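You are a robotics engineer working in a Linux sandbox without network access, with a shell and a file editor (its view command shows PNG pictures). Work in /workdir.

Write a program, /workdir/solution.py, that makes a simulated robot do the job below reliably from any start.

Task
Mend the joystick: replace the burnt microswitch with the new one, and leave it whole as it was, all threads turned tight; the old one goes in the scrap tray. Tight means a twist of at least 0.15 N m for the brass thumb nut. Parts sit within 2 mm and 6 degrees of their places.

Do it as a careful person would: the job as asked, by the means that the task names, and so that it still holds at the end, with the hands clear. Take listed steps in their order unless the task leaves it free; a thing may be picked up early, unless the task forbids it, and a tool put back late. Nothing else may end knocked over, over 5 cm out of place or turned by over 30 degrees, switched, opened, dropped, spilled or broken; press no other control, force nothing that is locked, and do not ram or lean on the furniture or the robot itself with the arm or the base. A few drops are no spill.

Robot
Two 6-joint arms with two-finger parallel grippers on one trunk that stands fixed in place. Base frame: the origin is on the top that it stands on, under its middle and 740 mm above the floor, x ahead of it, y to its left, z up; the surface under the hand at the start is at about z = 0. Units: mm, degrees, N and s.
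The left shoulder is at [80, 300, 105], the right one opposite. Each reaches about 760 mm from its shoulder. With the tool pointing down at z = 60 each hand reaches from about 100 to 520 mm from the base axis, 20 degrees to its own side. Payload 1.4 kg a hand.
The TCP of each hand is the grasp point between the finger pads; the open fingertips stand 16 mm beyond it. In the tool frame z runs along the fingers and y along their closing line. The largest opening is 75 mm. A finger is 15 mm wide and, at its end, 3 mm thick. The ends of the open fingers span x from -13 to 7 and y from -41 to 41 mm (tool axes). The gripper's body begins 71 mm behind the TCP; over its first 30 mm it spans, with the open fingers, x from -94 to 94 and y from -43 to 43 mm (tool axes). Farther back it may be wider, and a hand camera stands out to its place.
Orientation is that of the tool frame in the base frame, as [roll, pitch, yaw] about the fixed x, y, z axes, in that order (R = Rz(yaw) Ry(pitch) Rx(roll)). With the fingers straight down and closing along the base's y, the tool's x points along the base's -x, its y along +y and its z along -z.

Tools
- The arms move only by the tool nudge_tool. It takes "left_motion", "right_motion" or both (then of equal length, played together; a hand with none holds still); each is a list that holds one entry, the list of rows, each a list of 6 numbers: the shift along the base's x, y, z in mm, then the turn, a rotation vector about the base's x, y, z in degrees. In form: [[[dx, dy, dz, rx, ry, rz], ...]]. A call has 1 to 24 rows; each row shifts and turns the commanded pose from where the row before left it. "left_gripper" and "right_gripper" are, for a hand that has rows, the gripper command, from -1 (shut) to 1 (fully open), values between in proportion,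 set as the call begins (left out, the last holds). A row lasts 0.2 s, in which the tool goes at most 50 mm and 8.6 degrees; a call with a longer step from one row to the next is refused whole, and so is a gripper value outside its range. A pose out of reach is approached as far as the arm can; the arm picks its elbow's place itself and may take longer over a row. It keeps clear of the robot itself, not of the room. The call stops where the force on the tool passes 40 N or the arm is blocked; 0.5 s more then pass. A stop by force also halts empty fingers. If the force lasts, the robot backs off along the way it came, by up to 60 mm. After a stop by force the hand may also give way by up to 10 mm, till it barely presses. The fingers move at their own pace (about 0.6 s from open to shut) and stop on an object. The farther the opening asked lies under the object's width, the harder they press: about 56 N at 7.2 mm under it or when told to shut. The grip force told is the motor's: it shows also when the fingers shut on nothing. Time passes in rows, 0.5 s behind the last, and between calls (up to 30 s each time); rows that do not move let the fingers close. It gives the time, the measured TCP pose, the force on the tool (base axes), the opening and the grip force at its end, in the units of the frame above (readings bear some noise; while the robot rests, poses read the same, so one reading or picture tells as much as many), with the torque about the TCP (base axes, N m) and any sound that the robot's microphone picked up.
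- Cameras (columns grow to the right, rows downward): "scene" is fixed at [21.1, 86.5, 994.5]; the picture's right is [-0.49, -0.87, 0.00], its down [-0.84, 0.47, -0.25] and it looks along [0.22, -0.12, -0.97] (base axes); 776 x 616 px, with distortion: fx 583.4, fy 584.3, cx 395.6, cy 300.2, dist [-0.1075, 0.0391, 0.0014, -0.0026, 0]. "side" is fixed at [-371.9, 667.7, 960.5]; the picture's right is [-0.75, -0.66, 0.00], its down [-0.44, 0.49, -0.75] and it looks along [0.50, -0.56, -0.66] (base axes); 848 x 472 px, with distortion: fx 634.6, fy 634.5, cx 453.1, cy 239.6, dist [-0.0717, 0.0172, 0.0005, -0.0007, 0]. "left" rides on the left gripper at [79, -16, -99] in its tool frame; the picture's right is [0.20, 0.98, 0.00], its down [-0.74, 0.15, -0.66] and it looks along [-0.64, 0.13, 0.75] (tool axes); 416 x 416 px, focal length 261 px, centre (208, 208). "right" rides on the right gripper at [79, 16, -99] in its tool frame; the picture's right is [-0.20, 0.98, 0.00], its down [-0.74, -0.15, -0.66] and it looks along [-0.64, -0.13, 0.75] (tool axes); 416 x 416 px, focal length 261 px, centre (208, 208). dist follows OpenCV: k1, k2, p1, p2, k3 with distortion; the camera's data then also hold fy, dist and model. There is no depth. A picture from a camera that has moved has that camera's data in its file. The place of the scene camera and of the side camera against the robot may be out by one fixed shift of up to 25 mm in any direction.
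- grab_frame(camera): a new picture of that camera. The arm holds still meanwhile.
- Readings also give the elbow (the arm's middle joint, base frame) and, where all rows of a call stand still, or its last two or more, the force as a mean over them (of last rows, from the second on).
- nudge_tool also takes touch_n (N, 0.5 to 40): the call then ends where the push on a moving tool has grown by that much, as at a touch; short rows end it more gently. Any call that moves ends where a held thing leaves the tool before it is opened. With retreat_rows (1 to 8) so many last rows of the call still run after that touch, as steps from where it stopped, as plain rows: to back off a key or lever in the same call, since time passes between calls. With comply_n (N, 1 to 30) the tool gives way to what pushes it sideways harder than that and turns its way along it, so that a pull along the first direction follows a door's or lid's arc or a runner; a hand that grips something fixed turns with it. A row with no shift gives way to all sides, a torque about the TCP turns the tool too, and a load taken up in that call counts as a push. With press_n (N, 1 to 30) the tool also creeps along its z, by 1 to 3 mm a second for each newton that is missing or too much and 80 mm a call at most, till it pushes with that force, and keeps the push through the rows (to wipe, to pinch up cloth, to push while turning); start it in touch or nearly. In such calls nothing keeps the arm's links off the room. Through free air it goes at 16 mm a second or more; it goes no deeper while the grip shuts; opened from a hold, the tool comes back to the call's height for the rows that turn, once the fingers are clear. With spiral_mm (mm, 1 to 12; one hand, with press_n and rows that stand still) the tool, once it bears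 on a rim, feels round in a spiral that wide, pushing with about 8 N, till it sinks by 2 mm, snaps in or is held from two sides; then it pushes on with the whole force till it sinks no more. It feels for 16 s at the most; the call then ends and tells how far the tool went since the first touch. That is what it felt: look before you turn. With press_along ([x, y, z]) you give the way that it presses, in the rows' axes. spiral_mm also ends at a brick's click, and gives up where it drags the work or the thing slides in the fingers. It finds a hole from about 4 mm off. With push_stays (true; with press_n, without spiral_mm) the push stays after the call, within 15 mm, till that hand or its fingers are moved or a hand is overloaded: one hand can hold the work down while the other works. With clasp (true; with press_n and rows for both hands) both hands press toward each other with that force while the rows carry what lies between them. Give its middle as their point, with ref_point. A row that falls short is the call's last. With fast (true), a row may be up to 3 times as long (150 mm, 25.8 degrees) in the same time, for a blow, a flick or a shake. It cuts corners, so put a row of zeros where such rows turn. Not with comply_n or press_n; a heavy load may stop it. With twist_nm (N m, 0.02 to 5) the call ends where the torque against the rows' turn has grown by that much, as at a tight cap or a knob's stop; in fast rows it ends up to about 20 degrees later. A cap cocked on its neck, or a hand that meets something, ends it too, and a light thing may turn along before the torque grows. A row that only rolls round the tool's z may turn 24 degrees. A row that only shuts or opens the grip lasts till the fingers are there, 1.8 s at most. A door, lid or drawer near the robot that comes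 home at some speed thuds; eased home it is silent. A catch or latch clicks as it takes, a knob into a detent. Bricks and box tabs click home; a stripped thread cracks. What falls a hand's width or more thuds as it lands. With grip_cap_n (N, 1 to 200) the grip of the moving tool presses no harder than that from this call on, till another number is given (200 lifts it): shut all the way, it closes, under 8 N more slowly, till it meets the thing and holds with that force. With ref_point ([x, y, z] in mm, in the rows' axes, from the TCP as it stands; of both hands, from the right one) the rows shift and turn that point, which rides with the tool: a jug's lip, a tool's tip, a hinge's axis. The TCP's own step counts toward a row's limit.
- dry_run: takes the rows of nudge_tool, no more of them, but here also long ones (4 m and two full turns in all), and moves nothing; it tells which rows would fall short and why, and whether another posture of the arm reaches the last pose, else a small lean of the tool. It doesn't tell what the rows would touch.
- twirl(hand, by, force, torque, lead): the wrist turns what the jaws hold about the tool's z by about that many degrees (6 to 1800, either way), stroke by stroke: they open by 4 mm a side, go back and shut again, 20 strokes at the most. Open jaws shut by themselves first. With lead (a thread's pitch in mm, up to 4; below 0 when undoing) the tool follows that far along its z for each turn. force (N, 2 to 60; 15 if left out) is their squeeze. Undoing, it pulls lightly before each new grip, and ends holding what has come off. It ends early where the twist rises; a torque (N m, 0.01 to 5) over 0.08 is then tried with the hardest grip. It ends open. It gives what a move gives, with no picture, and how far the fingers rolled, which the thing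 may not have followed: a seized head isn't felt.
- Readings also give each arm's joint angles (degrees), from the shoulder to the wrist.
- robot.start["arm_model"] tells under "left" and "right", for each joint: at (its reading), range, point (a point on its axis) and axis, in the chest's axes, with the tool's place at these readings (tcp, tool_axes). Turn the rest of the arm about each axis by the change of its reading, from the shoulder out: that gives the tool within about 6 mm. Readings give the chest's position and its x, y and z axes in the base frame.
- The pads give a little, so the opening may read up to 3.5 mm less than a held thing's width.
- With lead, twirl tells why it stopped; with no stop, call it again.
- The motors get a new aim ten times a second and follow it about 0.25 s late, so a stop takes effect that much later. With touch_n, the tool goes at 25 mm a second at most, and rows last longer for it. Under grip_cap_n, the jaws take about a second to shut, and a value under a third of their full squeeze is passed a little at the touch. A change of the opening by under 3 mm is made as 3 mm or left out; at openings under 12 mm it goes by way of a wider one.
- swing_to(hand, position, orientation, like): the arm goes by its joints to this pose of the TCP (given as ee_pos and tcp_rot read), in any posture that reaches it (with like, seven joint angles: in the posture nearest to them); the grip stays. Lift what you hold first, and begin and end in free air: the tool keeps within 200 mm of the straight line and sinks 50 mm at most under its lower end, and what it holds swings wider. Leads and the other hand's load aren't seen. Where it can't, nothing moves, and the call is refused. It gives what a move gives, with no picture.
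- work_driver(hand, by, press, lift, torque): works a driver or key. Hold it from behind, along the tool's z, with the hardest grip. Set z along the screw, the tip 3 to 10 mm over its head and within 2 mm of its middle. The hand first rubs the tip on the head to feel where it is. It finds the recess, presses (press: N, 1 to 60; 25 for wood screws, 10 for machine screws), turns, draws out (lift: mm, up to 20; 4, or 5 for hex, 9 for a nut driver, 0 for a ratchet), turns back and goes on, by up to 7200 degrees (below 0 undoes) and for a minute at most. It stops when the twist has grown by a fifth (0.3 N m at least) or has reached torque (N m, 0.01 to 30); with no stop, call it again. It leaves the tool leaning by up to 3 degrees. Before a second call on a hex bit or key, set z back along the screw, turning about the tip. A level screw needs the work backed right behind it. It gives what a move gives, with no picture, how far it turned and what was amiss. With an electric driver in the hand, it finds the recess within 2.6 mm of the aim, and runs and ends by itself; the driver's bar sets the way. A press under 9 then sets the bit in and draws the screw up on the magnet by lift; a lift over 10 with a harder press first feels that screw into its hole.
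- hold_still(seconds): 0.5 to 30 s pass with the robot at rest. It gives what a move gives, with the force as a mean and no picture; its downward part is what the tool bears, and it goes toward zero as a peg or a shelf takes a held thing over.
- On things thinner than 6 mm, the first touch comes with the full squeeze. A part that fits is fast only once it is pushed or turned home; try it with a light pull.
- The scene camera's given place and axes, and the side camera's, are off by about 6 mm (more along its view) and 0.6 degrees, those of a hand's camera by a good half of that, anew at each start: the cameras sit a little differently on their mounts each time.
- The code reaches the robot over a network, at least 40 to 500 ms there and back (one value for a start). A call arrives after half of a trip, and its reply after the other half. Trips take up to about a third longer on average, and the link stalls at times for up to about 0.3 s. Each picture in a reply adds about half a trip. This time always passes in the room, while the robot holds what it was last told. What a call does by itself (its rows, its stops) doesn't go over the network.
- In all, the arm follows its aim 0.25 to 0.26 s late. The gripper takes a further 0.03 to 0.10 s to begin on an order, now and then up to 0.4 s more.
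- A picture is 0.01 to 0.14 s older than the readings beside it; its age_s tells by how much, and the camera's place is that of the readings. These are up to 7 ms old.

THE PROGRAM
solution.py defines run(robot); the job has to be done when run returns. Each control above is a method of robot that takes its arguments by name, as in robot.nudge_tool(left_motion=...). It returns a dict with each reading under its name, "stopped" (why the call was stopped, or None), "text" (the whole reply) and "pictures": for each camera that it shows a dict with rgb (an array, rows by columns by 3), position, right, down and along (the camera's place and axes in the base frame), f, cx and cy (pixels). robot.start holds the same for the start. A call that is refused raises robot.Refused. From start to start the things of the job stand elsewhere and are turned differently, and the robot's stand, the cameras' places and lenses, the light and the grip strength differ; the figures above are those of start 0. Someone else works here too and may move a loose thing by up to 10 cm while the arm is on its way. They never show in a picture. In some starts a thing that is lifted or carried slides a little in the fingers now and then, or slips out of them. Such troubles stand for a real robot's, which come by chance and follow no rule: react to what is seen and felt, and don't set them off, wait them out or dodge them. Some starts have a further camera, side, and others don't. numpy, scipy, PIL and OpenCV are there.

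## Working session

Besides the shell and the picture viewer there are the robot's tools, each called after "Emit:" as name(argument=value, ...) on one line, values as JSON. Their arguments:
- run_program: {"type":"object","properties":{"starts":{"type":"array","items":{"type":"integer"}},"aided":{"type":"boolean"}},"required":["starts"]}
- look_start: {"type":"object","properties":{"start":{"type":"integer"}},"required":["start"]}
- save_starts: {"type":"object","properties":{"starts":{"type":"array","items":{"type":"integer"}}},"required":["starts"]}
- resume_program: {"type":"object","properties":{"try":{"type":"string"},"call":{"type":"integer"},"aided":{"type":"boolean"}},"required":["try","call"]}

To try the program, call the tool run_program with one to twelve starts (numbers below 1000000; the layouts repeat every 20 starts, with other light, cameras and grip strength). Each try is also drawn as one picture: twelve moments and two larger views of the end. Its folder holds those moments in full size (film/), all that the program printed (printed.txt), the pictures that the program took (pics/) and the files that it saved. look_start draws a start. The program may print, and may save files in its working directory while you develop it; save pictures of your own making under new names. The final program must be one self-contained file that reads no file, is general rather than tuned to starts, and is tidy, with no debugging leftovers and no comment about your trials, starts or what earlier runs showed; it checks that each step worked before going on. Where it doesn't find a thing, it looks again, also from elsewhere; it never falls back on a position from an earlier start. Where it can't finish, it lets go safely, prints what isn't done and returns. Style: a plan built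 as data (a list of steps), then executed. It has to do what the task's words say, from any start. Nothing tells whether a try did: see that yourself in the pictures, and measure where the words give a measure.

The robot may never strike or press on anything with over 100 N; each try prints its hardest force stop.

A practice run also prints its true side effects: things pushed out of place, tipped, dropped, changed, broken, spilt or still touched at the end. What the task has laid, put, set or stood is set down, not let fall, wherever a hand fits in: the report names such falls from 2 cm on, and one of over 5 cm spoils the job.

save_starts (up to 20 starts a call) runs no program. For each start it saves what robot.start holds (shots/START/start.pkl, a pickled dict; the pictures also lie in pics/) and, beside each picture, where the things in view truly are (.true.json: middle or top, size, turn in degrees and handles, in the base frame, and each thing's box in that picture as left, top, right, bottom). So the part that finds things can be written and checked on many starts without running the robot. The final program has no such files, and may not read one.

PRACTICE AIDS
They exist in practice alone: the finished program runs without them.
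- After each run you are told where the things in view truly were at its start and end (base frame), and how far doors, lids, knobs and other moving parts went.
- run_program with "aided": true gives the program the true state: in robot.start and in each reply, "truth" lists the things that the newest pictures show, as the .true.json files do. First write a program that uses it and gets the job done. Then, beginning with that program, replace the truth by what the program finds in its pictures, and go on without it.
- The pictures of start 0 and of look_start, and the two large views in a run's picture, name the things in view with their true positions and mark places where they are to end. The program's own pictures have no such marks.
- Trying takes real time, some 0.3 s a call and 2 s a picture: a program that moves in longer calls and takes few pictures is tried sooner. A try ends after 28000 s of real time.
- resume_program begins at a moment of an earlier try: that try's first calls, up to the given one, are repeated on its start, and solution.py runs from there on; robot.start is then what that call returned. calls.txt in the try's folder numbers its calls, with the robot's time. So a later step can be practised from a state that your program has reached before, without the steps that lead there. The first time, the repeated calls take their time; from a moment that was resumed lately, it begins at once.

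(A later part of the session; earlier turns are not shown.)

```bash
cd /workdir && cat dev/a_geom.py dev/b_shape.py dev/c_vision.py
```

```text
from dataclasses import dataclass
from itertools import islice

import cv2
import numpy as np
from scipy.linalg import block_diag
from scipy.ndimage import gaussian_filter1d
from scipy.spatial.transform import Rotation

HANDS = ("left", "right")


# ---------------------------------------------------------------- poses (4 x 4; mm, degrees)

def pose(p=(0, 0, 0), turn=(0, 0, 0)):
    T = np.eye(4)
    T[:3, :3] = cv2.Rodrigues(np.radians(np.asarray(turn, float)))[0]
    T[:3, 3] = p
    return T


def flat(x, y, z=0.0, yaw=0.0):
    return pose((x, y, z), (0, 0, yaw))


def inv(T):
    U = np.eye(4)
    U[:3, :3] = T[:3, :3].T
    U[:3, 3] = -T[:3, :3].T @ T[:3, 3]
    return U


def apply(T, points):
    return np.asarray(points, float) @ T[:3, :3].T + T[:3, 3]


def gap(A, B):
    """Shift and turn, in the outer frame's axes, that take pose B to pose A."""
    turn = Rotation.from_matrix(A[:3, :3] @ B[:3, :3].T).as_rotvec(degrees=True)
    return np.r_[A[:3, 3] - B[:3, 3], turn]


def moved(T, step):
    """The pose after a shift and a turn about its own origin, in the outer frame's axes."""
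    step = np.r_[step, np.zeros(6 - len(step))]
    U = pose(turn=step[3:]) @ T
    U[:3, 3] = T[:3, 3] + step[:3]
    return U


def raised(T, height):
    return moved(T, (0, 0, height))


def yaw_of(T):
    return np.degrees(np.arctan2(T[1, 0], T[0, 0]))


def tilt_of(T):
    return np.degrees(np.arccos(np.clip(T[2, 2], -1, 1)))


def wrap(angle, period=360.0):
    return (angle + period / 2) % period - period / 2


def unit(v):
    return v / (np.linalg.norm(v, axis=-1, keepdims=True) + 1e-12)


norm = np.linalg.norm

# ---------------------------------------------------------------- shapes

# Surface colours: hue, hue tolerance, least and most saturation, least and most brightness.
COLOURS = {
    "any": (0, 1e4, -1, 2, -1, 9),
    "grey": (0, 1e4, -1, 0.35, 0.06, 9),
    "white": (0, 1e4, -1, 0.30, 0.30, 9),
    "black": (0, 1e4, -1, 0.30, -1, 0.35),
    "red": (3, 12, 0.25, 2, 0.05, 9),
    "yellow": (50, 12, 0.30, 2, 0.10, 9),
    "brass": (44, 18, 0.15, 2, 0.10, 9),
    "green": (145, 28, 0.22, 2, 0.03, 9),
    "blue": (205, 15, 0.20, 2, 0.10, 9),
    "orange": (24, 10, 0.50, 2, 0.15, 9),
    "brown": (17, 14, 0.40, 2, -1, 0.50),
}
COLOUR = {name: k for k, name in enumerate(COLOURS)}
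COLOUR_TABLE = np.array(list(COLOURS.values()), float)
SHARP, SMOOTH, MARK = range(3)
PLANES = 18
UP = np.array([0.0, 0.0, 1.0])


def rectangle(sx, sy, r=0.0, at=(0, 0), n=3):
    """Outline of a rectangle with rounded corners, anticlockwise."""
    points = []
    for k, (i, j) in enumerate(((1, 1), (-1, 1), (-1, -1), (1, -1))):
        for a in np.radians(90 * k + np.linspace(0, 90, n + 1 if r else 1)):
            points.append((i * (sx / 2 - r) + r * np.cos(a), j * (sy / 2 - r) + r * np.sin(a)))
    return np.array(points) + at


def circle(r, at=(0, 0), n=16):
    a = np.arange(n) * 2 * np.pi / n
    return r * 2 / (1 + np.cos(np.pi / n) * 0.5 + np.cos(np.pi / n) ** 0.5 * 0.5) * np.c_[np.cos(a), np.sin(a)] + at


class Shape:
    """A rigid thing as convex solids, which hide things, and short pieces of edge."""

    def __init__(self, piece=6.0):
        self.piece = piece
        self.edge_rows, self.solid_rows = [], []
        self.corners = []

    def edge(self, a, b, n1, n2, kind=SHARP, inside="any"):
        a, b = np.asarray(a, float), np.asarray(b, float)
        n = max(1, int(norm(b - a) / self.piece + 0.513))
        for k in range(n):
            self.edge_rows.append(np.r_[a + (b - a) * (k + 0.5) / n, (b - a) / (2 * n), n1, n2, kind, COLOUR[inside]])

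    def solid(self, planes, colour, corners):
        spare = np.tile([0, 0, 1, 1e6], (PLANES - len(planes), 1))
        self.solid_rows.append((np.vstack([planes, spare]), COLOUR[colour]))
        self.corners.append(np.asarray(corners, float))

    def prism(self, outline, z0, z1, colour, top=True, foot=True, sides=True):
        after = np.roll(outline, -1, axis=0)
        along = unit(after - outline)
        out = np.c_[along[:, 1], -along[:, 0], np.zeros(len(along))]
        for k, (a, b) in enumerate(zip(outline, after)):
            if top:
                self.edge((*a, z1), (*b, z1), out[k], UP)
            if foot:
                self.edge((*a, z0), (*b, z0), out[k], -UP)
            if sides:
                self.edge((*a, z0), (*a, z1), out[k], out[k - 1], SHARP if out[k] @ out[k - 1] < 0.5 else SMOOTH)
        walls = np.c_[out, np.sum(out[:, :2] * outline, axis=1)]
        corners = [(*p, z) for p in outline for z in (z0, z1)]
        self.solid(np.vstack([[0, 0, 1, z1], [0, 0, -1, -z0], walls]), colour, corners)
        return self

    def loft(self, rings, colour):
        """A body through rings of four corners each, anticlockwise, from the lowest to the highest."""
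        for k, (low, high) in enumerate(zip(rings, rings[1:])):
            out = unit(np.cross(np.roll(low, -1, axis=0) - low, high - low))
            for i in range(4):
                self.edge(low[i], high[i], out[i], out[i - 1])
                if k == len(rings) - 2:
                    self.edge(high[i], high[(i + 1) % 4], out[i], UP)
            ends = [[0, 0, 1, high[0, 2]], [0, 0, -1, -low[0, 2]]]
            self.solid(np.vstack([ends, np.c_[out, np.sum(out * low, axis=1)]]), colour, np.vstack([low, high]))
        return self

    def mark(self, outline, z, inside="any", facing=UP):
        """The rim of a hole or a label on a level face."""
        for a, b in zip(outline, np.roll(outline, -1, axis=0)):
            self.edge((*a, z), (*b, z), facing, unit(np.r_[a[1] - b[1], b[0] - a[0], 0]), MARK, inside)
        return self

    def done(self, heart=(0, 0, 0)):
        self.heart = np.array(heart, float)
        rows = np.array(self.edge_rows).reshape(-1, 14)
        self.mid, self.half, self.n1, self.n2 = (rows[:, k:k + 3] for k in (0, 3, 6, 9))
        self.kind, self.inside = rows[:, 12].astype(int), rows[:, 13].astype(int)
        self.planes = np.array([planes for planes, _ in self.solid_rows])
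        self.colours = np.array([colour for _, colour in self.solid_rows])
        centres = np.array([(c.min(0) + c.max(0)) / 2 for c in self.corners])
        self.balls = np.c_[centres, [norm(c - m, axis=1).max() for c, m in zip(self.corners, centres)]]
        return self

    def distance(self, points):
        """No point is nearer to it than this."""
        rough = norm(points[:, None] - self.balls[:, :3], axis=2).min(axis=0) - self.balls[:, 3]
        planes = self.planes[rough < 30]
        if not len(planes):
            return 30.0
        return (planes[..., :3] @ points.T - planes[..., 3:]).max(axis=1).min()

    def hit(self, origin, rays):
        """Depth, colour and face number of what each ray meets first."""
        depth, colour = np.full(len(rays), np.inf), np.zeros(len(rays), int)
        face = np.full(len(rays), -1)
        to_ball = self.balls[:, :3] - origin
        near = np.sum(to_ball ** 2, axis=1) - (unit(rays) @ to_ball.T) ** 2 <= self.balls[:, 3] ** 2
        for k in np.flatnonzero(near.any(axis=0)):
            i = np.flatnonzero(near[:, k])
            speed = rays[i] @ self.planes[k, :, :3].T
            speed[np.abs(speed) < 1e-12] = 1e-12
            t = (self.planes[k, :, 3] - self.planes[k, :, :3] @ origin) / speed
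            entries = np.where(speed < 0, t, -np.inf)
            enter, leave = entries.max(axis=1), np.where(speed > 0, t, np.inf).min(axis=1)
            first = (enter < leave) & (enter > 0) & (enter < depth[i])
            depth[i[first]], colour[i[first]] = enter[first], self.colours[k]
            face[i[first]] = k * PLANES + entries.argmax(axis=1)[first]
        return depth, colour, face


# ---------------------------------------------------------------- fitting shapes to pictures

def likeness(rgb, colour):
    """How well colours (1 is white) pass for the surface colours with these numbers, from 0 to 1."""
    rgb = np.maximum(rgb, 0).astype(np.float32)
    hsv = cv2.cvtColor(rgb.reshape(-1, 1, 3), cv2.COLOR_RGB2HSV).reshape(rgb.shape)
    hue, spread, s0, s1, v0, v1 = np.moveaxis(COLOUR_TABLE[colour], -1, 0)
    value = hsv[..., 2]
    saturation = hsv[..., 1] * value / (value + 0.05)
    off = (np.maximum(np.abs(wrap(hsv[..., 0] - hue)) - spread, 0) / 8) ** 2
    off = off + (np.maximum(np.maximum(s0 - saturation, saturation - s1), 0) / 0.08) ** 2
    off = off + (np.maximum(np.maximum(v0 - value, value - v1), 0) / (0.03 + 0.2 * value)) ** 2
    return np.exp(-0.5 * off)


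class Picture:
    """A hand camera's picture. Shapes are given to it with their poses in the camera's frame."""

    def __init__(self, data, gain=1.0):
        self.rgb = np.ascontiguousarray(data["rgb"] / 255.0 * gain, np.float32)
        self.f = data["f"]
        self.centre = np.array([data["cx"], data["cy"]]) - 0.5
        self.size = np.array(self.rgb.shape[1::-1])
        self.read_pose = np.eye(4)
        axes = np.array([data["right"], data["down"], data["along"]]).T
        self.read_pose[:3, :3] = Rotation.from_matrix(axes).as_matrix()
        self.read_pose[:3, 3] = data["position"]

    def project(self, points):
        return points[..., :2] / np.maximum(points[..., 2:], 1.0) * self.f + self.centre

    def rays(self, pixels):
        return np.concatenate([(pixels - self.centre) / self.f, np.ones((*pixels.shape[:-1], 1))], axis=-1)

    def within(self, pixels, margin=2):
        return np.all((pixels >= margin) & (pixels <= self.size - 1 - margin), axis=-1)

    def sample(self, pixels):
        grid = pixels.reshape(len(pixels), -1, 2).astype(np.float32)
        colours = cv2.remap(self.rgb, grid[..., 0], grid[..., 1], cv2.INTER_LINEAR, borderMode=cv2.BORDER_REPLICATE)
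        return colours.reshape(*pixels.shape[:-1], 3)

    def trace(self, pixels, bodies):
        """Depth, colour, face and body number of what the pixels should show."""
        rays = self.rays(pixels)
        depth = np.full(len(rays), np.inf)
        colour, face, body = np.zeros(len(rays), int), np.full(len(rays), -1), np.full(len(rays), -1)
        for k, (shape, T) in enumerate(bodies):
            d, c, f = shape.hit(inv(T)[:3, 3], rays @ T[:3, :3])
            nearer = d < depth
            depth[nearer], colour[nearer], face[nearer], body[nearer] = d[nearer], c[nearer], f[nearer], k
        return depth, colour, face, body


class Outline:
    """The pieces of edge of some bodies that a picture should show, and the edges found near them."""

    def __init__(self, picture, bodies, others, reach, veils=()):
        mid, half, n1, n2 = (np.vstack([getattr(s, name) @ T[:3, :3].T for s, T in bodies])
                             for name in ("mid", "half", "n1", "n2"))
        mid += np.vstack([np.tile(T[:3, 3], (len(s.mid), 1)) for s, T in bodies])
        kind, inside = (np.concatenate([getattr(s, name) for s, _ in bodies]) for name in ("kind", "inside"))
        f1, f2 = -np.sum(n1 * unit(mid), axis=1), -np.sum(n2 * unit(mid), axis=1)
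        facing = np.select([kind == SHARP, kind == SMOOTH], [np.maximum(f1, f2) > 0, f1 * f2 < 0], f1 > 0.1)
        at = picture.project(mid)
        span = picture.project(mid + half) - at
        keep = np.flatnonzero(facing & (mid[:, 2] > 15) & picture.within(at, 4) & (norm(span, axis=1) > 0.4))
        across = unit(span[keep]) @ [[0, 1], [-1, 0]]
        probes = np.vstack([at[keep], at[keep] - 1.5 * across, at[keep] + 1.5 * across])
        depth, colour, face, body = (a.reshape(3, -1) for a in picture.trace(probes, [*bodies, *others]))
        z = mid[keep, 2]
        marked = kind[keep] == MARK
        seen = depth[0] > z - 1.0
        seen &= marked | (face[1] != face[2]) | (body[1] != body[2])
        seen &= np.all((body[1:] < len(bodies)) | (depth[1:] > z - 8), axis=0)
        for shift in ((0, 0), (4, 0), (-4, 0), (0, 4)) if veils else ():
            seen &= picture.trace(at[keep] + shift, veils)[0] > z
        inward = np.sum((picture.project(mid[keep] + n2[keep]) - at[keep]) * across, axis=1) > 0
        colour[1] = np.where(marked & ~inward, inside[keep], colour[1])
        colour[2] = np.where(marked & inward, inside[keep], colour[2])
        self.index = keep = keep[seen]
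        self.points, self.at, self.span, self.across = mid[keep], at[keep], span[keep], across[seen]
        self.colours = colour[1:, seen]
        crease = (self.colours[0] == self.colours[1]) & (self.colours[0] != COLOUR["any"])
        self.weight = np.minimum(norm(self.span, axis=1) / 3.0, 1.0) * np.where(crease, 0.35, 1.0)
        self.picture = picture
        if len(keep):
            self.find_edges(reach)

    def find_edges(self, reach, most=6):
        steps = np.arange(-reach - 3, reach + 3.01, 0.5)
        count = np.arange(len(self.at))[:, None]
        line = self.at[:, None] + steps[:, None] * self.across[:, None]
        band = line[:, :, None] + np.linspace(-0.8, 0.8, 5)[:, None] * self.span[:, None, None]
        profile = self.picture.sample(band).mean(axis=2)
        slope = norm(gaussian_filter1d(profile, 1.4, axis=1, order=1), axis=2) * 2
        slope *= self.picture.within(line, 1)
        before, after = profile[:, :-8], profile[:, 8:]
        left, middle, right = slope[:, 3:-5], slope[:, 4:-4], slope[:, 5:-3]
        strength = (middle / (0.012 + 0.07 * np.maximum(before.max(axis=2), after.max(axis=2)))) ** 3
        worth = strength / (1 + strength) * ((middle > left) & (middle >= right))
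        worth *= 0.1 + 0.9 * likeness(before, self.colours[0][:, None])
        worth *= 0.1 + 0.9 * likeness(after, self.colours[1][:, None])
        place = steps[4:-4] + 0.25 * (left - right) / np.minimum(left - 2 * middle + right, -1e-9)
        best = np.argsort(-worth, axis=1)[:, :most + reach // 4]
        self.worth = worth[count, best]
        self.place = np.where(self.worth > 0, place[count, best], 0.0)

    def rates(self, frame):
        """Pixels that each piece goes across itself for a shift or turn of the bodies in that frame's axes."""
        x, y, z = self.points.T
        u, v = self.across.T
        by_shift = self.picture.f * np.c_[u / z, v / z, -(u * x + v * y) / z ** 2]
        by_turn = np.radians(np.cross(self.points - frame[:3, 3], by_shift))
        return np.c_[by_shift @ frame[:3, :3], by_turn @ frame[:3, :3]]

    def match(self, offsets, blur):
        """Score of the pieces at these offsets, with the edge that each is drawn to and how firmly."""
        near = self.worth * np.exp(-0.5 * ((self.place - offsets[..., None]) / blur) ** 2)
        total = near.sum(axis=-1)
        aim = (near * self.place).sum(axis=-1) / (total + 1e-12)
        score = np.log1p(np.minimum(total, 1.0) / 0.08) @ self.weight
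        return score, aim, self.weight * total / (total + 0.08)


@dataclass
class Fit:
    """Where a frame lies in the camera's frame, and how much of the outline was found there."""
    T: np.ndarray
    share: float = 0.0
    amount: float = 0.0
    step: np.ndarray = None        # from the guess, in its own axes
    sureness: np.ndarray = None    # inverse covariance of what the picture tells about that step
    told: np.ndarray = None        # the sureness times the step that the picture alone tells
    outline: Outline = None

    @property
    def good(self):
        return self.share > 0.42 and self.amount > 4


def fit(picture, parts, guess, doubt, others=(), veils=(), evidence=0.35):
    """Fit parts (shapes with poses in a frame) to a picture.

    guess is the frame's pose in the camera's frame; doubt is the covariance of its shift and turn in its own axes.
    """
    spread = np.linalg.cholesky(doubt + 1e-8 * np.eye(6))
    state, outline = np.zeros(6), None
    random = np.random.default_rng(0)
    for stage in range(4):
        T = guess @ pose(*np.split(spread @ state, 2))
        bodies = [(shape, T @ place) for shape, place in parts]
        outline = Outline(picture, bodies, others, 3, veils)
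        if len(outline.at) < 6:
            return Fit(guess)
        rates = outline.rates(T) @ spread
        sway = np.sqrt(np.mean(np.sum(rates ** 2, axis=1)))
        starts, blurs = state[None], (0.9, 0.7, 0.6, 0.6)
        if stage == 0 or (stage == 1 and sway > 4):
            scale = 1.0 if stage == 0 else 2.5 / sway
            outline.find_edges(int(np.clip(3.5 * sway * scale + 2, 4, 48)))
            starts, blur = seek(outline, rates, state, scale, sway * scale, random, evidence)
            blurs = np.geomspace(blur, 0.8, 8)
        for blur in blurs:
            _, aim, grip = outline.match((starts - state) @ rates.T, blur)
            pull = rates.T * grip[:, None] * evidence / blur ** 2
            starts = np.linalg.solve(pull @ rates + np.eye(6), pull @ (aim + rates @ state)[..., None])[..., 0]
        score, _, grip = outline.match((starts - state) @ rates.T, blurs[-1])
        best = np.argmax(evidence * score - 0.5 * np.sum(starts ** 2, axis=1))
        state, grip = starts[best], grip[best]
    rates = outline.rates(T)
    sureness = rates.T * grip @ rates * evidence / 0.6 ** 2
    step = spread @ state
    told = np.linalg.solve(spread.T, state) + sureness @ step
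    return Fit(guess @ pose(*np.split(step, 2)), grip.sum() / outline.weight.sum(), grip.sum(), step, sureness, told, outline)


def seek(outline, rates, state, scale, sway, random, evidence):
    """The most promising of many trial states."""
    blur = float(np.clip(sway / 4, 1.0, 3.0))
    steps = np.arange(-52, 52.01, 0.5)
    near = outline.worth[:, None] * np.exp(-0.5 * ((outline.place[:, None] - steps[:, None]) / blur) ** 2)
    table = np.log1p(np.minimum(near.sum(axis=2), 1.0) / 0.08) * outline.weight[:, None]
    trials = state + scale * random.normal(size=(int(np.clip(400 * sway, 200, 4000)), 6)) * 1.2
    trials[0] = state
    cells = np.clip(np.rint(((trials - state) @ rates.T + 52) * 2).astype(int), 0, len(steps) - 1)
    score = evidence * table[np.arange(len(table)), cells].sum(axis=1) - 0.5 * np.sum(trials ** 2, axis=1)
    return trials[np.r_[0, np.argsort(-score)[:24]]], blur


def paint(picture, bodies, others):
    """How well the pixels that the bodies should cover have their colours: for each colour (share, pixels)."""
    corners = picture.project(np.vstack([apply(T, np.vstack(shape.corners)) for shape, T in bodies]))
    low, high = (np.clip(end, 0, picture.size - 1) for end in (corners.min(axis=0), corners.max(axis=0)))
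    step = max(0.7, norm(high - low) / 120)
    pixels = np.stack(np.meshgrid(*(np.arange(a, b + 0.1, step) for a, b in zip(low, high))), axis=-1).reshape(-1, 2)
    _, colour, _, body = picture.trace(pixels, [*bodies, *others])
    like, own = likeness(picture.sample(pixels), colour), (body >= 0) & (body < len(bodies))
    return {name: (like[own & (colour == k)].mean(), np.sum(own & (colour == k)) * step ** 2)
            for name, k in COLOUR.items() if name != "any" and np.any(own & (colour == k))}


def paint_share(painted):
    """One figure for all colours, in which small patches count as much as large ones."""
    shares, weights = np.array([(share, min(area / 20, 1)) for share, area in painted.values()] + [(0, 0.01)]).T
    return shares @ weights / weights.sum()
```

```bash
cd /workdir && cat dev/d_parts.py dev/e_arm.py
```

```text
# ---------------------------------------------------------------- the hand and the joystick's parts

FINGER = ((-60, -70, 5.9, 3.8, 28), (-48, -62.2, 5.9, 3.1, 22.3), (-25, -41.2, 5.9, 1.74, 12.6),
          (-12.1, -28.9, 5.75, 0.69, 7.4), (14.35, -5.9, 5.7, 0.0, 2.75))   # z, x from, x to, y from, y to
TIP = 14.35


def finger_shape(side):
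    rings = []
    for z, x0, x1, inner, outer in FINGER:
        y0, y1 = sorted((side * inner, side * outer))
        rings.append(np.array([(x1, y1, z), (x0, y1, z), (x0, y0, z), (x1, y0, z)]))
    return Shape(4).loft(rings, "black").done()


FINGERS = {side: finger_shape(side) for side in (1, -1)}
PALM = Shape().prism(rectangle(100, 150, at=(-28, 0)), -100, -60, "black").done()
WHOLE_HAND = (Shape().prism(rectangle(195, 150, at=(3, 0)), -260, -60, "any")
              .prism(rectangle(80, 130, at=(-32, 0)), -60, TIP, "any").done())


def fingers_at(width):
    return [(shape, flat(0, side * width / 2)) for side, shape in FINGERS.items()]


def block(*spans):
    """Points on the faces of a box."""
    grid = np.stack(np.meshgrid(*(np.linspace(a, b, int((b - a) / 22) + 2) for a, b in spans)), axis=-1).reshape(-1, 3)
    return grid[np.any((grid == grid.min(axis=0)) | (grid == grid.max(axis=0)), axis=1)]


HAND_BODY = np.vstack([block((-82, 36), (-48, 48), (-130, -70)), block((50, 100), (-38, 38), (-130, -78)),
                       block((-95, 5), (-42, 42), (-260, -150))])


def hand_hull(width):
    return np.vstack([HAND_BODY, *(apply(T, np.vstack([s.mid[::2], *s.corners])) for s, T in fingers_at(width))])


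def nominal_mount(hand):
    side = 1 if hand == "left" else -1
    axes = np.array([[side * 0.203, 0.979, 0], [-0.738, side * 0.153, -0.657], [-0.644, side * 0.133, 0.754]])
    T = pose((79.15, -16.4 * side, -99.3))
    T[:3, :3] = Rotation.from_matrix(axes.T).as_matrix()
    return T


# Heights in the joystick, from its underside.
HOUSING_TOP, LINK_SEAT, GATE_SEAT, GUARD_SEAT, NUT_SEAT, STUD_TOP = 77.6, 87.6, 94.6, 103.6, 111.6, 118.5
STUD_Y, PEG_HEIGHT, PITCH = 45.0, 9.0, 1.0
SWITCH_SEATS = [flat(0, 0, HOUSING_TOP, yaw) @ flat(0, 25) for yaw in (0, 90, 180, 270)]
BOARD_TOP, TRAY_FLOOR = 10.0, 4.0


@dataclass(eq=False)
class Kind:
    """A kind of thing. Its frame lies in the middle of its underside, and it is gripped across its x."""
    shape: Shape
    size: tuple = ()
    colour: str = "any"
    label: tuple = ()            # size of a white patch in the middle of its top
    symmetry: float = 180        # the turn after which it looks the same; 0 if it is round
    leans: tuple = ()            # of the tool that grips it, the best first
    room: float = 14             # how much wider than it the jaws open


def joystick_kind():
    s = Shape().prism(rectangle(100, 150), 0, 8, "grey")
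    for k in (1, -1):
        s.prism(rectangle(60, 5, at=(0, k * 62.5)), 8, 65, "grey", top=False)
        for j in (1, -1):
            s.prism(circle(4, (j * 20, k * 62), 8), 66.6, 68, "grey", foot=False)
        s.prism(circle(5.6, (0, k * STUD_Y), 12), HOUSING_TOP, LINK_SEAT, "white", foot=False)
        s.prism(circle(2.9, (0, k * STUD_Y), 8), LINK_SEAT, STUD_TOP - 0.5, "any", foot=False)
    s.prism(rectangle(65, 135), 65, 66.6, "grey", top=False, sides=False)
    s.prism(rectangle(70.4, 106.4, 2, n=2), 66.6, HOUSING_TOP - 1, "white")
    s.prism(circle(11.5), HOUSING_TOP, 86.3, "black").prism(circle(6, n=12), 86.3, 103, "black", foot=False)
    return Kind(s.done((0, 0, 90)), (70, 106, HOUSING_TOP), "white")


def plate_kind(colour, height, windows):
    s = Shape().prism(rectangle(56, 106, 4.5), 5, height, colour)
    for k in (1, -1):
        s.prism(rectangle(40, 14, at=(0, k * STUD_Y)), 0, 5, colour, top=False)
        s.mark(circle(3.7, (0, k * STUD_Y), 12), height)
    for window in windows:
        s.mark(window, height)
    return Kind(s.done((0, 0, height - 1)), (56, 106, height), colour, leans=(10, 18, 26))


def switch_kind(colour, label):
    s = Shape(3).prism(rectangle(28, 16, 1.5, n=1), 0, 10, colour)
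    s.prism(rectangle(13.5, 8.4), 10, 10.02, label, foot=False, sides=False)
    for k in (1, -1):
        s.mark(circle(2, (k * 10.6, k * 4.5), 6), 10)
    for x in (-6, 5):
        s.prism(rectangle(0.8, 5, at=(x, 10.5)), 3, 7, "brass")
    s.prism(rectangle(21, 0.7, at=(-0.5, -10.8)), 3, 7, "any").prism(rectangle(4, 2, at=(5, -9)), 3.5, 6.5, "red")
    return Kind(s.done((0, 0, 8)), (28, 16, 10), colour, (13, 8) if label == "white" else (), 360, (14, 22, 6, 30, -8, 38, -20), 10)


def tray_kind():
    s = Shape().prism(rectangle(90, 70, 7), 0, TRAY_FLOOR, "orange", top=False, sides=False)
    for k in (1, -1):
        s.prism(rectangle(80, 3, at=(0, k * 33.5)), 0, 22, "orange", foot=False, sides=False)
        s.prism(rectangle(3, 60, at=(k * 43.5, 0)), 0, 22, "orange", foot=False, sides=False)
    return Kind(s.done((0, 0, 15)), (90, 70, 22), "orange")


JOYSTICK, TRAY = joystick_kind(), tray_kind()
GUARD = plate_kind("red", 8, [rectangle(30, 4, at=(0, k * 10)) for k in range(-2, 3)])
GATE = plate_kind("yellow", 9, [rectangle(24, 24)])
LINK = plate_kind("green", 7, [circle(13)])
SWITCH, BURNT_SWITCH = switch_kind("black", "white"), switch_kind("brown", "black")
NUT = Kind(Shape().prism(circle(12), 3, 12.5, "brass", foot=False).done((0, 0, 10)), (24, 24, 12.5), "brass",
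           symmetry=0, leans=(0,), room=16)
STAND = Kind(Shape().prism(circle(26, n=8), 0, 900, "any").prism(circle(52, n=8), 0, 25, "any")
             .prism(circle(55, (60, 300), 8), 0, 150, "any").prism(circle(55, (60, -300), 8), 0, 150, "any").done())


def slab(sx, sy, height, colour):
    return Kind(Shape(20).prism(rectangle(sx, sy), 0, height, colour).done(), (sx, sy, height), colour)


# ---------------------------------------------------------------- arm kinematics

JOINTS = [0, 1, 3, 4, 5, 6]


class Chain:
    def __init__(self, start, hand):
        model = start["arm_model"][hand]
        self.at = np.array(model["at"])[JOINTS]
        self.range = np.array(model["range"])[JOINTS]
        self.points = np.array(model["point"])[JOINTS] + start["chest position"]
        self.axes = unit(np.array(model["axis"])[JOINTS])
        self.tool = pose(np.array(model["tcp"]) + start["chest position"])
        self.tool[:3, :3] = Rotation.from_matrix(np.array(model["tool_axes"]).T).as_matrix()

    def frames(self, q):
        """The tool's pose, and a point on each joint's axis with that axis."""
        R, p = np.eye(3), np.zeros(3)
        points, axes = np.empty((6, 3)), np.empty((6, 3))
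        for k in range(6):
            points[k], axes[k] = R @ self.points[k] + p, R @ self.axes[k]
            R = R @ cv2.Rodrigues(self.axes[k] * np.radians(q[k] - self.at[k]))[0]
            p = points[k] - R @ self.points[k]
        T = np.eye(4)
        T[:3, :3], T[:3, 3] = R, p
        return T @ self.tool, points, axes

    def forward(self, q):
        return self.frames(q)[0]

    def jacobian(self, q):
        T, points, axes = self.frames(q)
        return T, np.vstack([np.radians(np.cross(axes, T[:3, 3] - points).T), axes.T])

    def inverse(self, T, q):
        """Joint angles for a pose, from q on; None if it is out of reach."""
        q = np.array(q, float)
        for _ in range(30):
            now, J = self.jacobian(q)
            miss = gap(T, now)
            if np.abs(miss).max() < 2e-3:
                return q
            step = np.linalg.solve(J.T @ J + 1e-4 * np.eye(6), J.T @ miss)
            q += step * min(1.0, 25 / np.abs(step).max())
        return None
```

```bash
cd /workdir && cat dev/f_hand.py
```

```text
# ---------------------------------------------------------------- one arm with its gripper and camera

FRICTION_LAG = np.array([0.2, 0.45, 0.42, 0.23, 0.2, 0.32])   # degrees that a joint trails its command
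GEAR_PLAY = np.array([0.14, 0.03, 0.03, 0.03, 0.03, 0.03])   # degrees that a link trails its motor

# What the readings miss: joint offsets, the arm's stand, the tool's seat, gear play and a remainder of the place.
ERROR_MEAN = np.r_[0, 0.4, 0, 1.6, 0.2, 0, 6, 0, 0, 0, -0.35, 0, 0, 0, -1.5, 0, 0, 0, -GEAR_PLAY, np.zeros(6)]
ERROR_SPREAD = np.r_[0.5, 0.8, 0.8, 1.3, 1, 2, 6, 4, 1.5, 0.4, 0.4, 0.5, 1, 1, 1, 0.4, 0.4, 0.4,
                     0.05, 0.03, 0.03, 0.03, 0.03, 0.03, 0.7, 0.7, 0.7, 0.25, 0.25, 0.25]
REMAINDER = slice(24, 30)


class Trouble(Exception):
    """A step did not go as it should."""


class Belief:
    """How far the arms' errors and the things' poses may be off, as one covariance."""

    def __init__(self):
        self.doubt, self.members = np.zeros((0, 0)), []

    def enrol(self, member, spread):
        self.members.append(member)
        self.doubt = block_diag(self.doubt, np.diag(np.square(spread)))
        return np.arange(len(self.doubt) - len(spread), len(self.doubt))

    def loosen(self, span, spread, kept=1.0):
        self.doubt[span] *= kept
        self.doubt[:, span] *= kept
        self.doubt[span, span] += np.square(spread)


def carry(frame, point):
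    """Takes a shift and turn in a frame's own axes to the shift and turn of a point in the outer axes."""
    R = frame[:3, :3]
    return np.block([[R, np.radians(np.cross(R.T, point - frame[:3, 3]).T)], [np.zeros((3, 3)), R]])


def tool_at(p, yaw, lean=0.0):
    """The tool with its fingers down and its camera looking toward yaw; lean swings the fingers that way."""
    return pose(p, (0, 0, yaw)) @ pose(turn=(0, 180 - lean, 0))


def heading(T):
    """The way that the tool's camera looks, seen from above."""
    return np.degrees(np.arctan2(T[1, 1], T[0, 1])) - 90


def eased(count):
    """Shares of a way for that many rows, with a soft start and end."""
    shares = np.linspace(0, 1, count + 1)[1:]
    return 0.5 * shares + 0.25 * (1 - np.cos(np.pi * shares))


def between(A, B, share):
    return moved(A, gap(B, A) * share)


class Hand:
    """Moves by true poses of the tool: it learns from pictures how far the readings are off."""

    def __init__(self, robot, name, belief):
        self.robot, self.name, self.belief = robot, name, belief
        self.side = 1 if name == "left" else -1
        self.chain = Chain(robot.start, name)
        self.error, self.span = ERROR_MEAN.copy(), belief.enrol(self, ERROR_SPREAD)
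        self.lag = np.c_[np.zeros(6), FRICTION_LAG]
        self.lag_doubt = np.array([np.diag([0.3, 0.15]) ** 2] * 6)
        self.play = np.zeros(6)
        self.q = np.array(robot.start[name + "_joint angles"])[JOINTS]
        self.read(robot.start)
        self.lose_command()
        self.mount, self.gain = nominal_mount(name), 1.0
        self.held = None

    # --- readings

    def read(self, reply):
        T = pose(reply[self.name + "_ee_pos"])
        T[:3, :3] = Rotation.from_euler("xyz", reply[self.name + "_tcp_rot"], degrees=True).as_matrix()
        q = self.chain.inverse(T, np.array(reply[self.name + "_joint angles"])[JOINTS])
        self.play = np.clip(self.play + (q - self.q) / GEAR_PLAY, -1, 1)
        kept = np.exp(-norm(q - self.q) / 40)
        self.error[REMAINDER] *= kept
        self.belief.loosen(self.span[REMAINDER], ERROR_SPREAD[REMAINDER] * np.sqrt(1 - kept ** 2), kept)
        self.q, self.reply = q, reply
        self.width = reply[self.name + "_grip_width"]
        self.force = np.array(reply[self.name + "_contact_force"])
        self.squeeze = reply[self.name + "_gripper_force"]

    def adjust(self, step):
        self.error += step

    def lose_command(self):
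        """After a call that steers by itself, the command is only known to be near the arm."""
        self.command = self.chain.forward(self.q)
        self.lag[:, 0] = 0
        self.lag_doubt[:, 0, 1] = self.lag_doubt[:, 1, 0] = 0
        self.lag_doubt[:, 0, 0] = 1.0

    def true_pose(self, q=None, play=None):
        q, play = self.q if q is None else q, self.play if play is None else play
        joints, stand, seat, plays, remainder = self.error.reshape(5, 6)
        foot = pose(self.chain.points[0])
        T = self.chain.forward(q + joints + plays * play) @ pose(seat[:3], seat[3:])
        return moved(moved(foot, stand) @ inv(foot) @ T, remainder)

    def error_rates(self):
        T, J = self.chain.jacobian(self.q)
        return np.hstack([J, carry(pose(self.chain.points[0]), T[:3, 3]), carry(T, T[:3, 3]), J * self.play, np.eye(6)])

    def bearing(self, point):
        x, y = point[:2] - self.chain.points[0, :2]
        return np.degrees(np.arctan2(y, x))

    def distance(self, point):
        return norm(point[:2] - self.chain.points[0, :2])

    def joints_for(self, T, q=None, play=None, give=0.2, margin=1.2):
        """Readings of the joints that put the tool truly at a pose, its axes within give degrees; else None."""
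        if q is None:
            bearing, senses = self.bearing(T[:3, 3]), np.sign(self.chain.axes[:, 2])
            q = [senses[0] * bearing, 20, 85, 60, 90, senses[5] * wrap(heading(T) - bearing)]
        low, high = (self.chain.range + [margin, -margin]).T
        q, weights = np.clip(q, low, high), np.array([1, 1, 1, 0.1, 0.1, 0.1])
        for _ in range(25):
            miss = gap(T, self.true_pose(q, play))
            J = self.chain.jacobian(q)[1] * weights[:, None]
            for _ in range(3):
                step = np.linalg.solve(J.T @ J + 1e-5 * np.eye(6), J.T @ (miss * weights))
                blocked = ((q <= low) & (step < 0)) | ((q >= high) & (step > 0))
                if not blocked.any():
                    break
                J[:, blocked] = 0
            if np.abs(step).max() < 0.003:
                break
            q = np.clip(q + step * min(1.0, 25 / np.abs(step).max()), low, high)
        return q if norm(miss[:3]) < 0.3 and norm(miss[3:]) < give else None

    def joints_along(self, poses, give):
        """Joint readings for one pose after another, with the gears' play taken up."""
        path, q, play = [], self.q, self.play
        for T in poses:
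            aim = self.joints_for(T, q, play, give)
            if aim is None:
                raise Trouble(f"the {self.name} arm does not reach")
            slid = np.clip(play + (aim - q) / GEAR_PLAY, -1, 1)
            q, play = aim - self.error[18:24] * (slid - play), slid
            path.append(q)
        return path

    # --- moving

    def call(self, control, **arguments):
        """One of the robot's own skills, done with this hand."""
        self.read(getattr(self.robot, control)(hand=self.name, **arguments))
        self.lose_command()
        return self.reply

    def send(self, commands, opening=None, **options):
        """Play commanded poses as rows. Tells whether all were played."""
        rows = [gap(B, A).tolist() for A, B in zip([self.command, *commands], commands)]
        if opening is not None:
            options[self.name + "_gripper"] = float(np.clip(opening / 37.5 - 1, -1, 1))
        self.read(self.robot.nudge_tool(**{self.name + "_motion": [rows]}, **options))
        self.command = commands[-1]
        cut_short = self.reply["stopped"] or any("out of reach" in key for key in self.reply)
        if cut_short or "press_n" in options or "comply_n" in options:
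            self.lose_command()
        if self.held and (self.squeeze < 2.5 or self.width < self.held.kind.size[0] - 6):
            part = self.held
            part.hand_to(None)
            part.lost = True
            raise Trouble(f"the {part.name} slipped out of the fingers")
        return not cut_short

    def follow(self, path, free=True, wait=0, **options):
        """Go through joint readings, a row each, with each joint's command led by its friction."""
        lead, last, way = self.chain.inverse(self.command, self.q) - self.q, self.q.copy(), np.zeros(6)
        longest = 3 if options.get("fast") else 1
        commands = [self.command] * wait
        for q in path:
            going = np.abs(q - last) > 0.04
            way[going], last[going] = np.sign(q - last)[going], q[going]
            lead = np.where(way != 0, self.lag[:, 0] + way * self.lag[:, 1], lead)
            command = self.chain.forward(np.clip(last + lead, *(self.chain.range + [0.3, -0.3]).T))
            before = commands[-1] if commands else self.command
            step = gap(command, before)
            parts = int(max(norm(step[:3]) / 49, norm(step[3:]) / 8.5) / longest) + 1
            commands += [between(before, command, (k + 1) / parts) for k in range(parts)]
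        start = self.q
        for k in range(0, len(commands), 24):
            if not self.send(commands[k:k + 24], **options):
                return False
        if free:
            self.learn_lag(last + lead - self.q, way, norm(self.q - start))
        return True

    def learn_lag(self, seen, way, travel):
        if np.abs((seen - self.lag[:, 0] - way * self.lag[:, 1]) * way).max() > 1.0:
            return
        self.lag_doubt += np.diag([0.02 ** 2 + (0.004 * travel) ** 2, 0.025 ** 2 + (0.001 * travel) ** 2])
        for k in np.flatnonzero(way):
            h = np.array([1, way[k]])
            gain = self.lag_doubt[k] @ h / (h @ self.lag_doubt[k] @ h + 0.08 ** 2)
            self.lag[k] += gain * (seen[k] - h @ self.lag[k])
            self.lag_doubt[k] -= np.outer(gain, h @ self.lag_doubt[k])
        self.lag[:, 1] = np.clip(self.lag[:, 1], 0.3 * FRICTION_LAG, 2.5 * FRICTION_LAG)

    def line(self, T, pace=20.0, give=4.0, **options):
        """Go straight to a true pose, at about pace mm a row."""
        here = self.true_pose()
        step = gap(T, here)
        count = int(np.ceil(1.3 * max(norm(step[:3]) / pace, norm(step[3:]) / 6) + 0.7))
        return self.follow(self.joints_along([between(here, T, share) for share in eased(count)], give), **options)

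    def sweep(self, way, **options):
        """Go through joint readings without a halt."""
        way = np.array([self.q, *way])
        lengths = [0.0]
        for a, b in zip(way, way[1:]):
            step = gap(self.chain.forward(a), self.chain.forward(b))
            lengths.append(lengths[-1] + max(norm(step[:3]) / 36, norm(step[3:]) / 6.4, np.abs(a - b).max() / 8, 1e-3))
        reached = eased(int(lengths[-1] * 1.05) + 2) * lengths[-1]
        return self.follow(np.array([np.interp(reached, lengths, column) for column in way.T]).T, **options)

    def settle(self, T, within=0.6, tries=4, **options):
        """Go to a true pose and trim what the joints' friction leaves."""
        for _ in range(tries):
            miss = gap(T, self.true_pose())
            if norm(miss[:3]) < within and norm(miss[3:]) < within:
                return True
            self.line(T, **options)
        return norm(gap(T, self.true_pose())[:3]) < 2 * within

    def jaws(self, opening, **options):
        self.send([self.command], opening, **options)
        return self.width

    # --- seeing

    def look(self):
        """A picture taken with the arm at rest."""
        for _ in range(3):
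            picture = Picture(self.robot.grab_frame(camera=self.name)["pictures"][self.name], self.gain)
            expected = self.chain.forward(self.q) @ nominal_mount(self.name)
            if norm(gap(picture.read_pose, expected)[:3]) < 2.5:
                break
            self.send([self.command])
        return picture

    def camera(self):
        return self.true_pose() @ self.mount

    def own_parts(self):
        """The fingers and the palm in the camera's frame."""
        return [(shape, inv(self.mount) @ T) for shape, T in [*fingers_at(max(self.width, 0)), (PALM, np.eye(4))]]

    def find_mount(self, picture):
        """Where the camera sits on the hand, from the fingers' outline."""
        found = fit(picture, fingers_at(self.width), inv(nominal_mount(self.name)), np.diag([3, 3, 3, 0.25, 0.25, 0.25]) ** 2)
        if found.share > 0.3:
            self.mount = inv(found.T)
        return found
```

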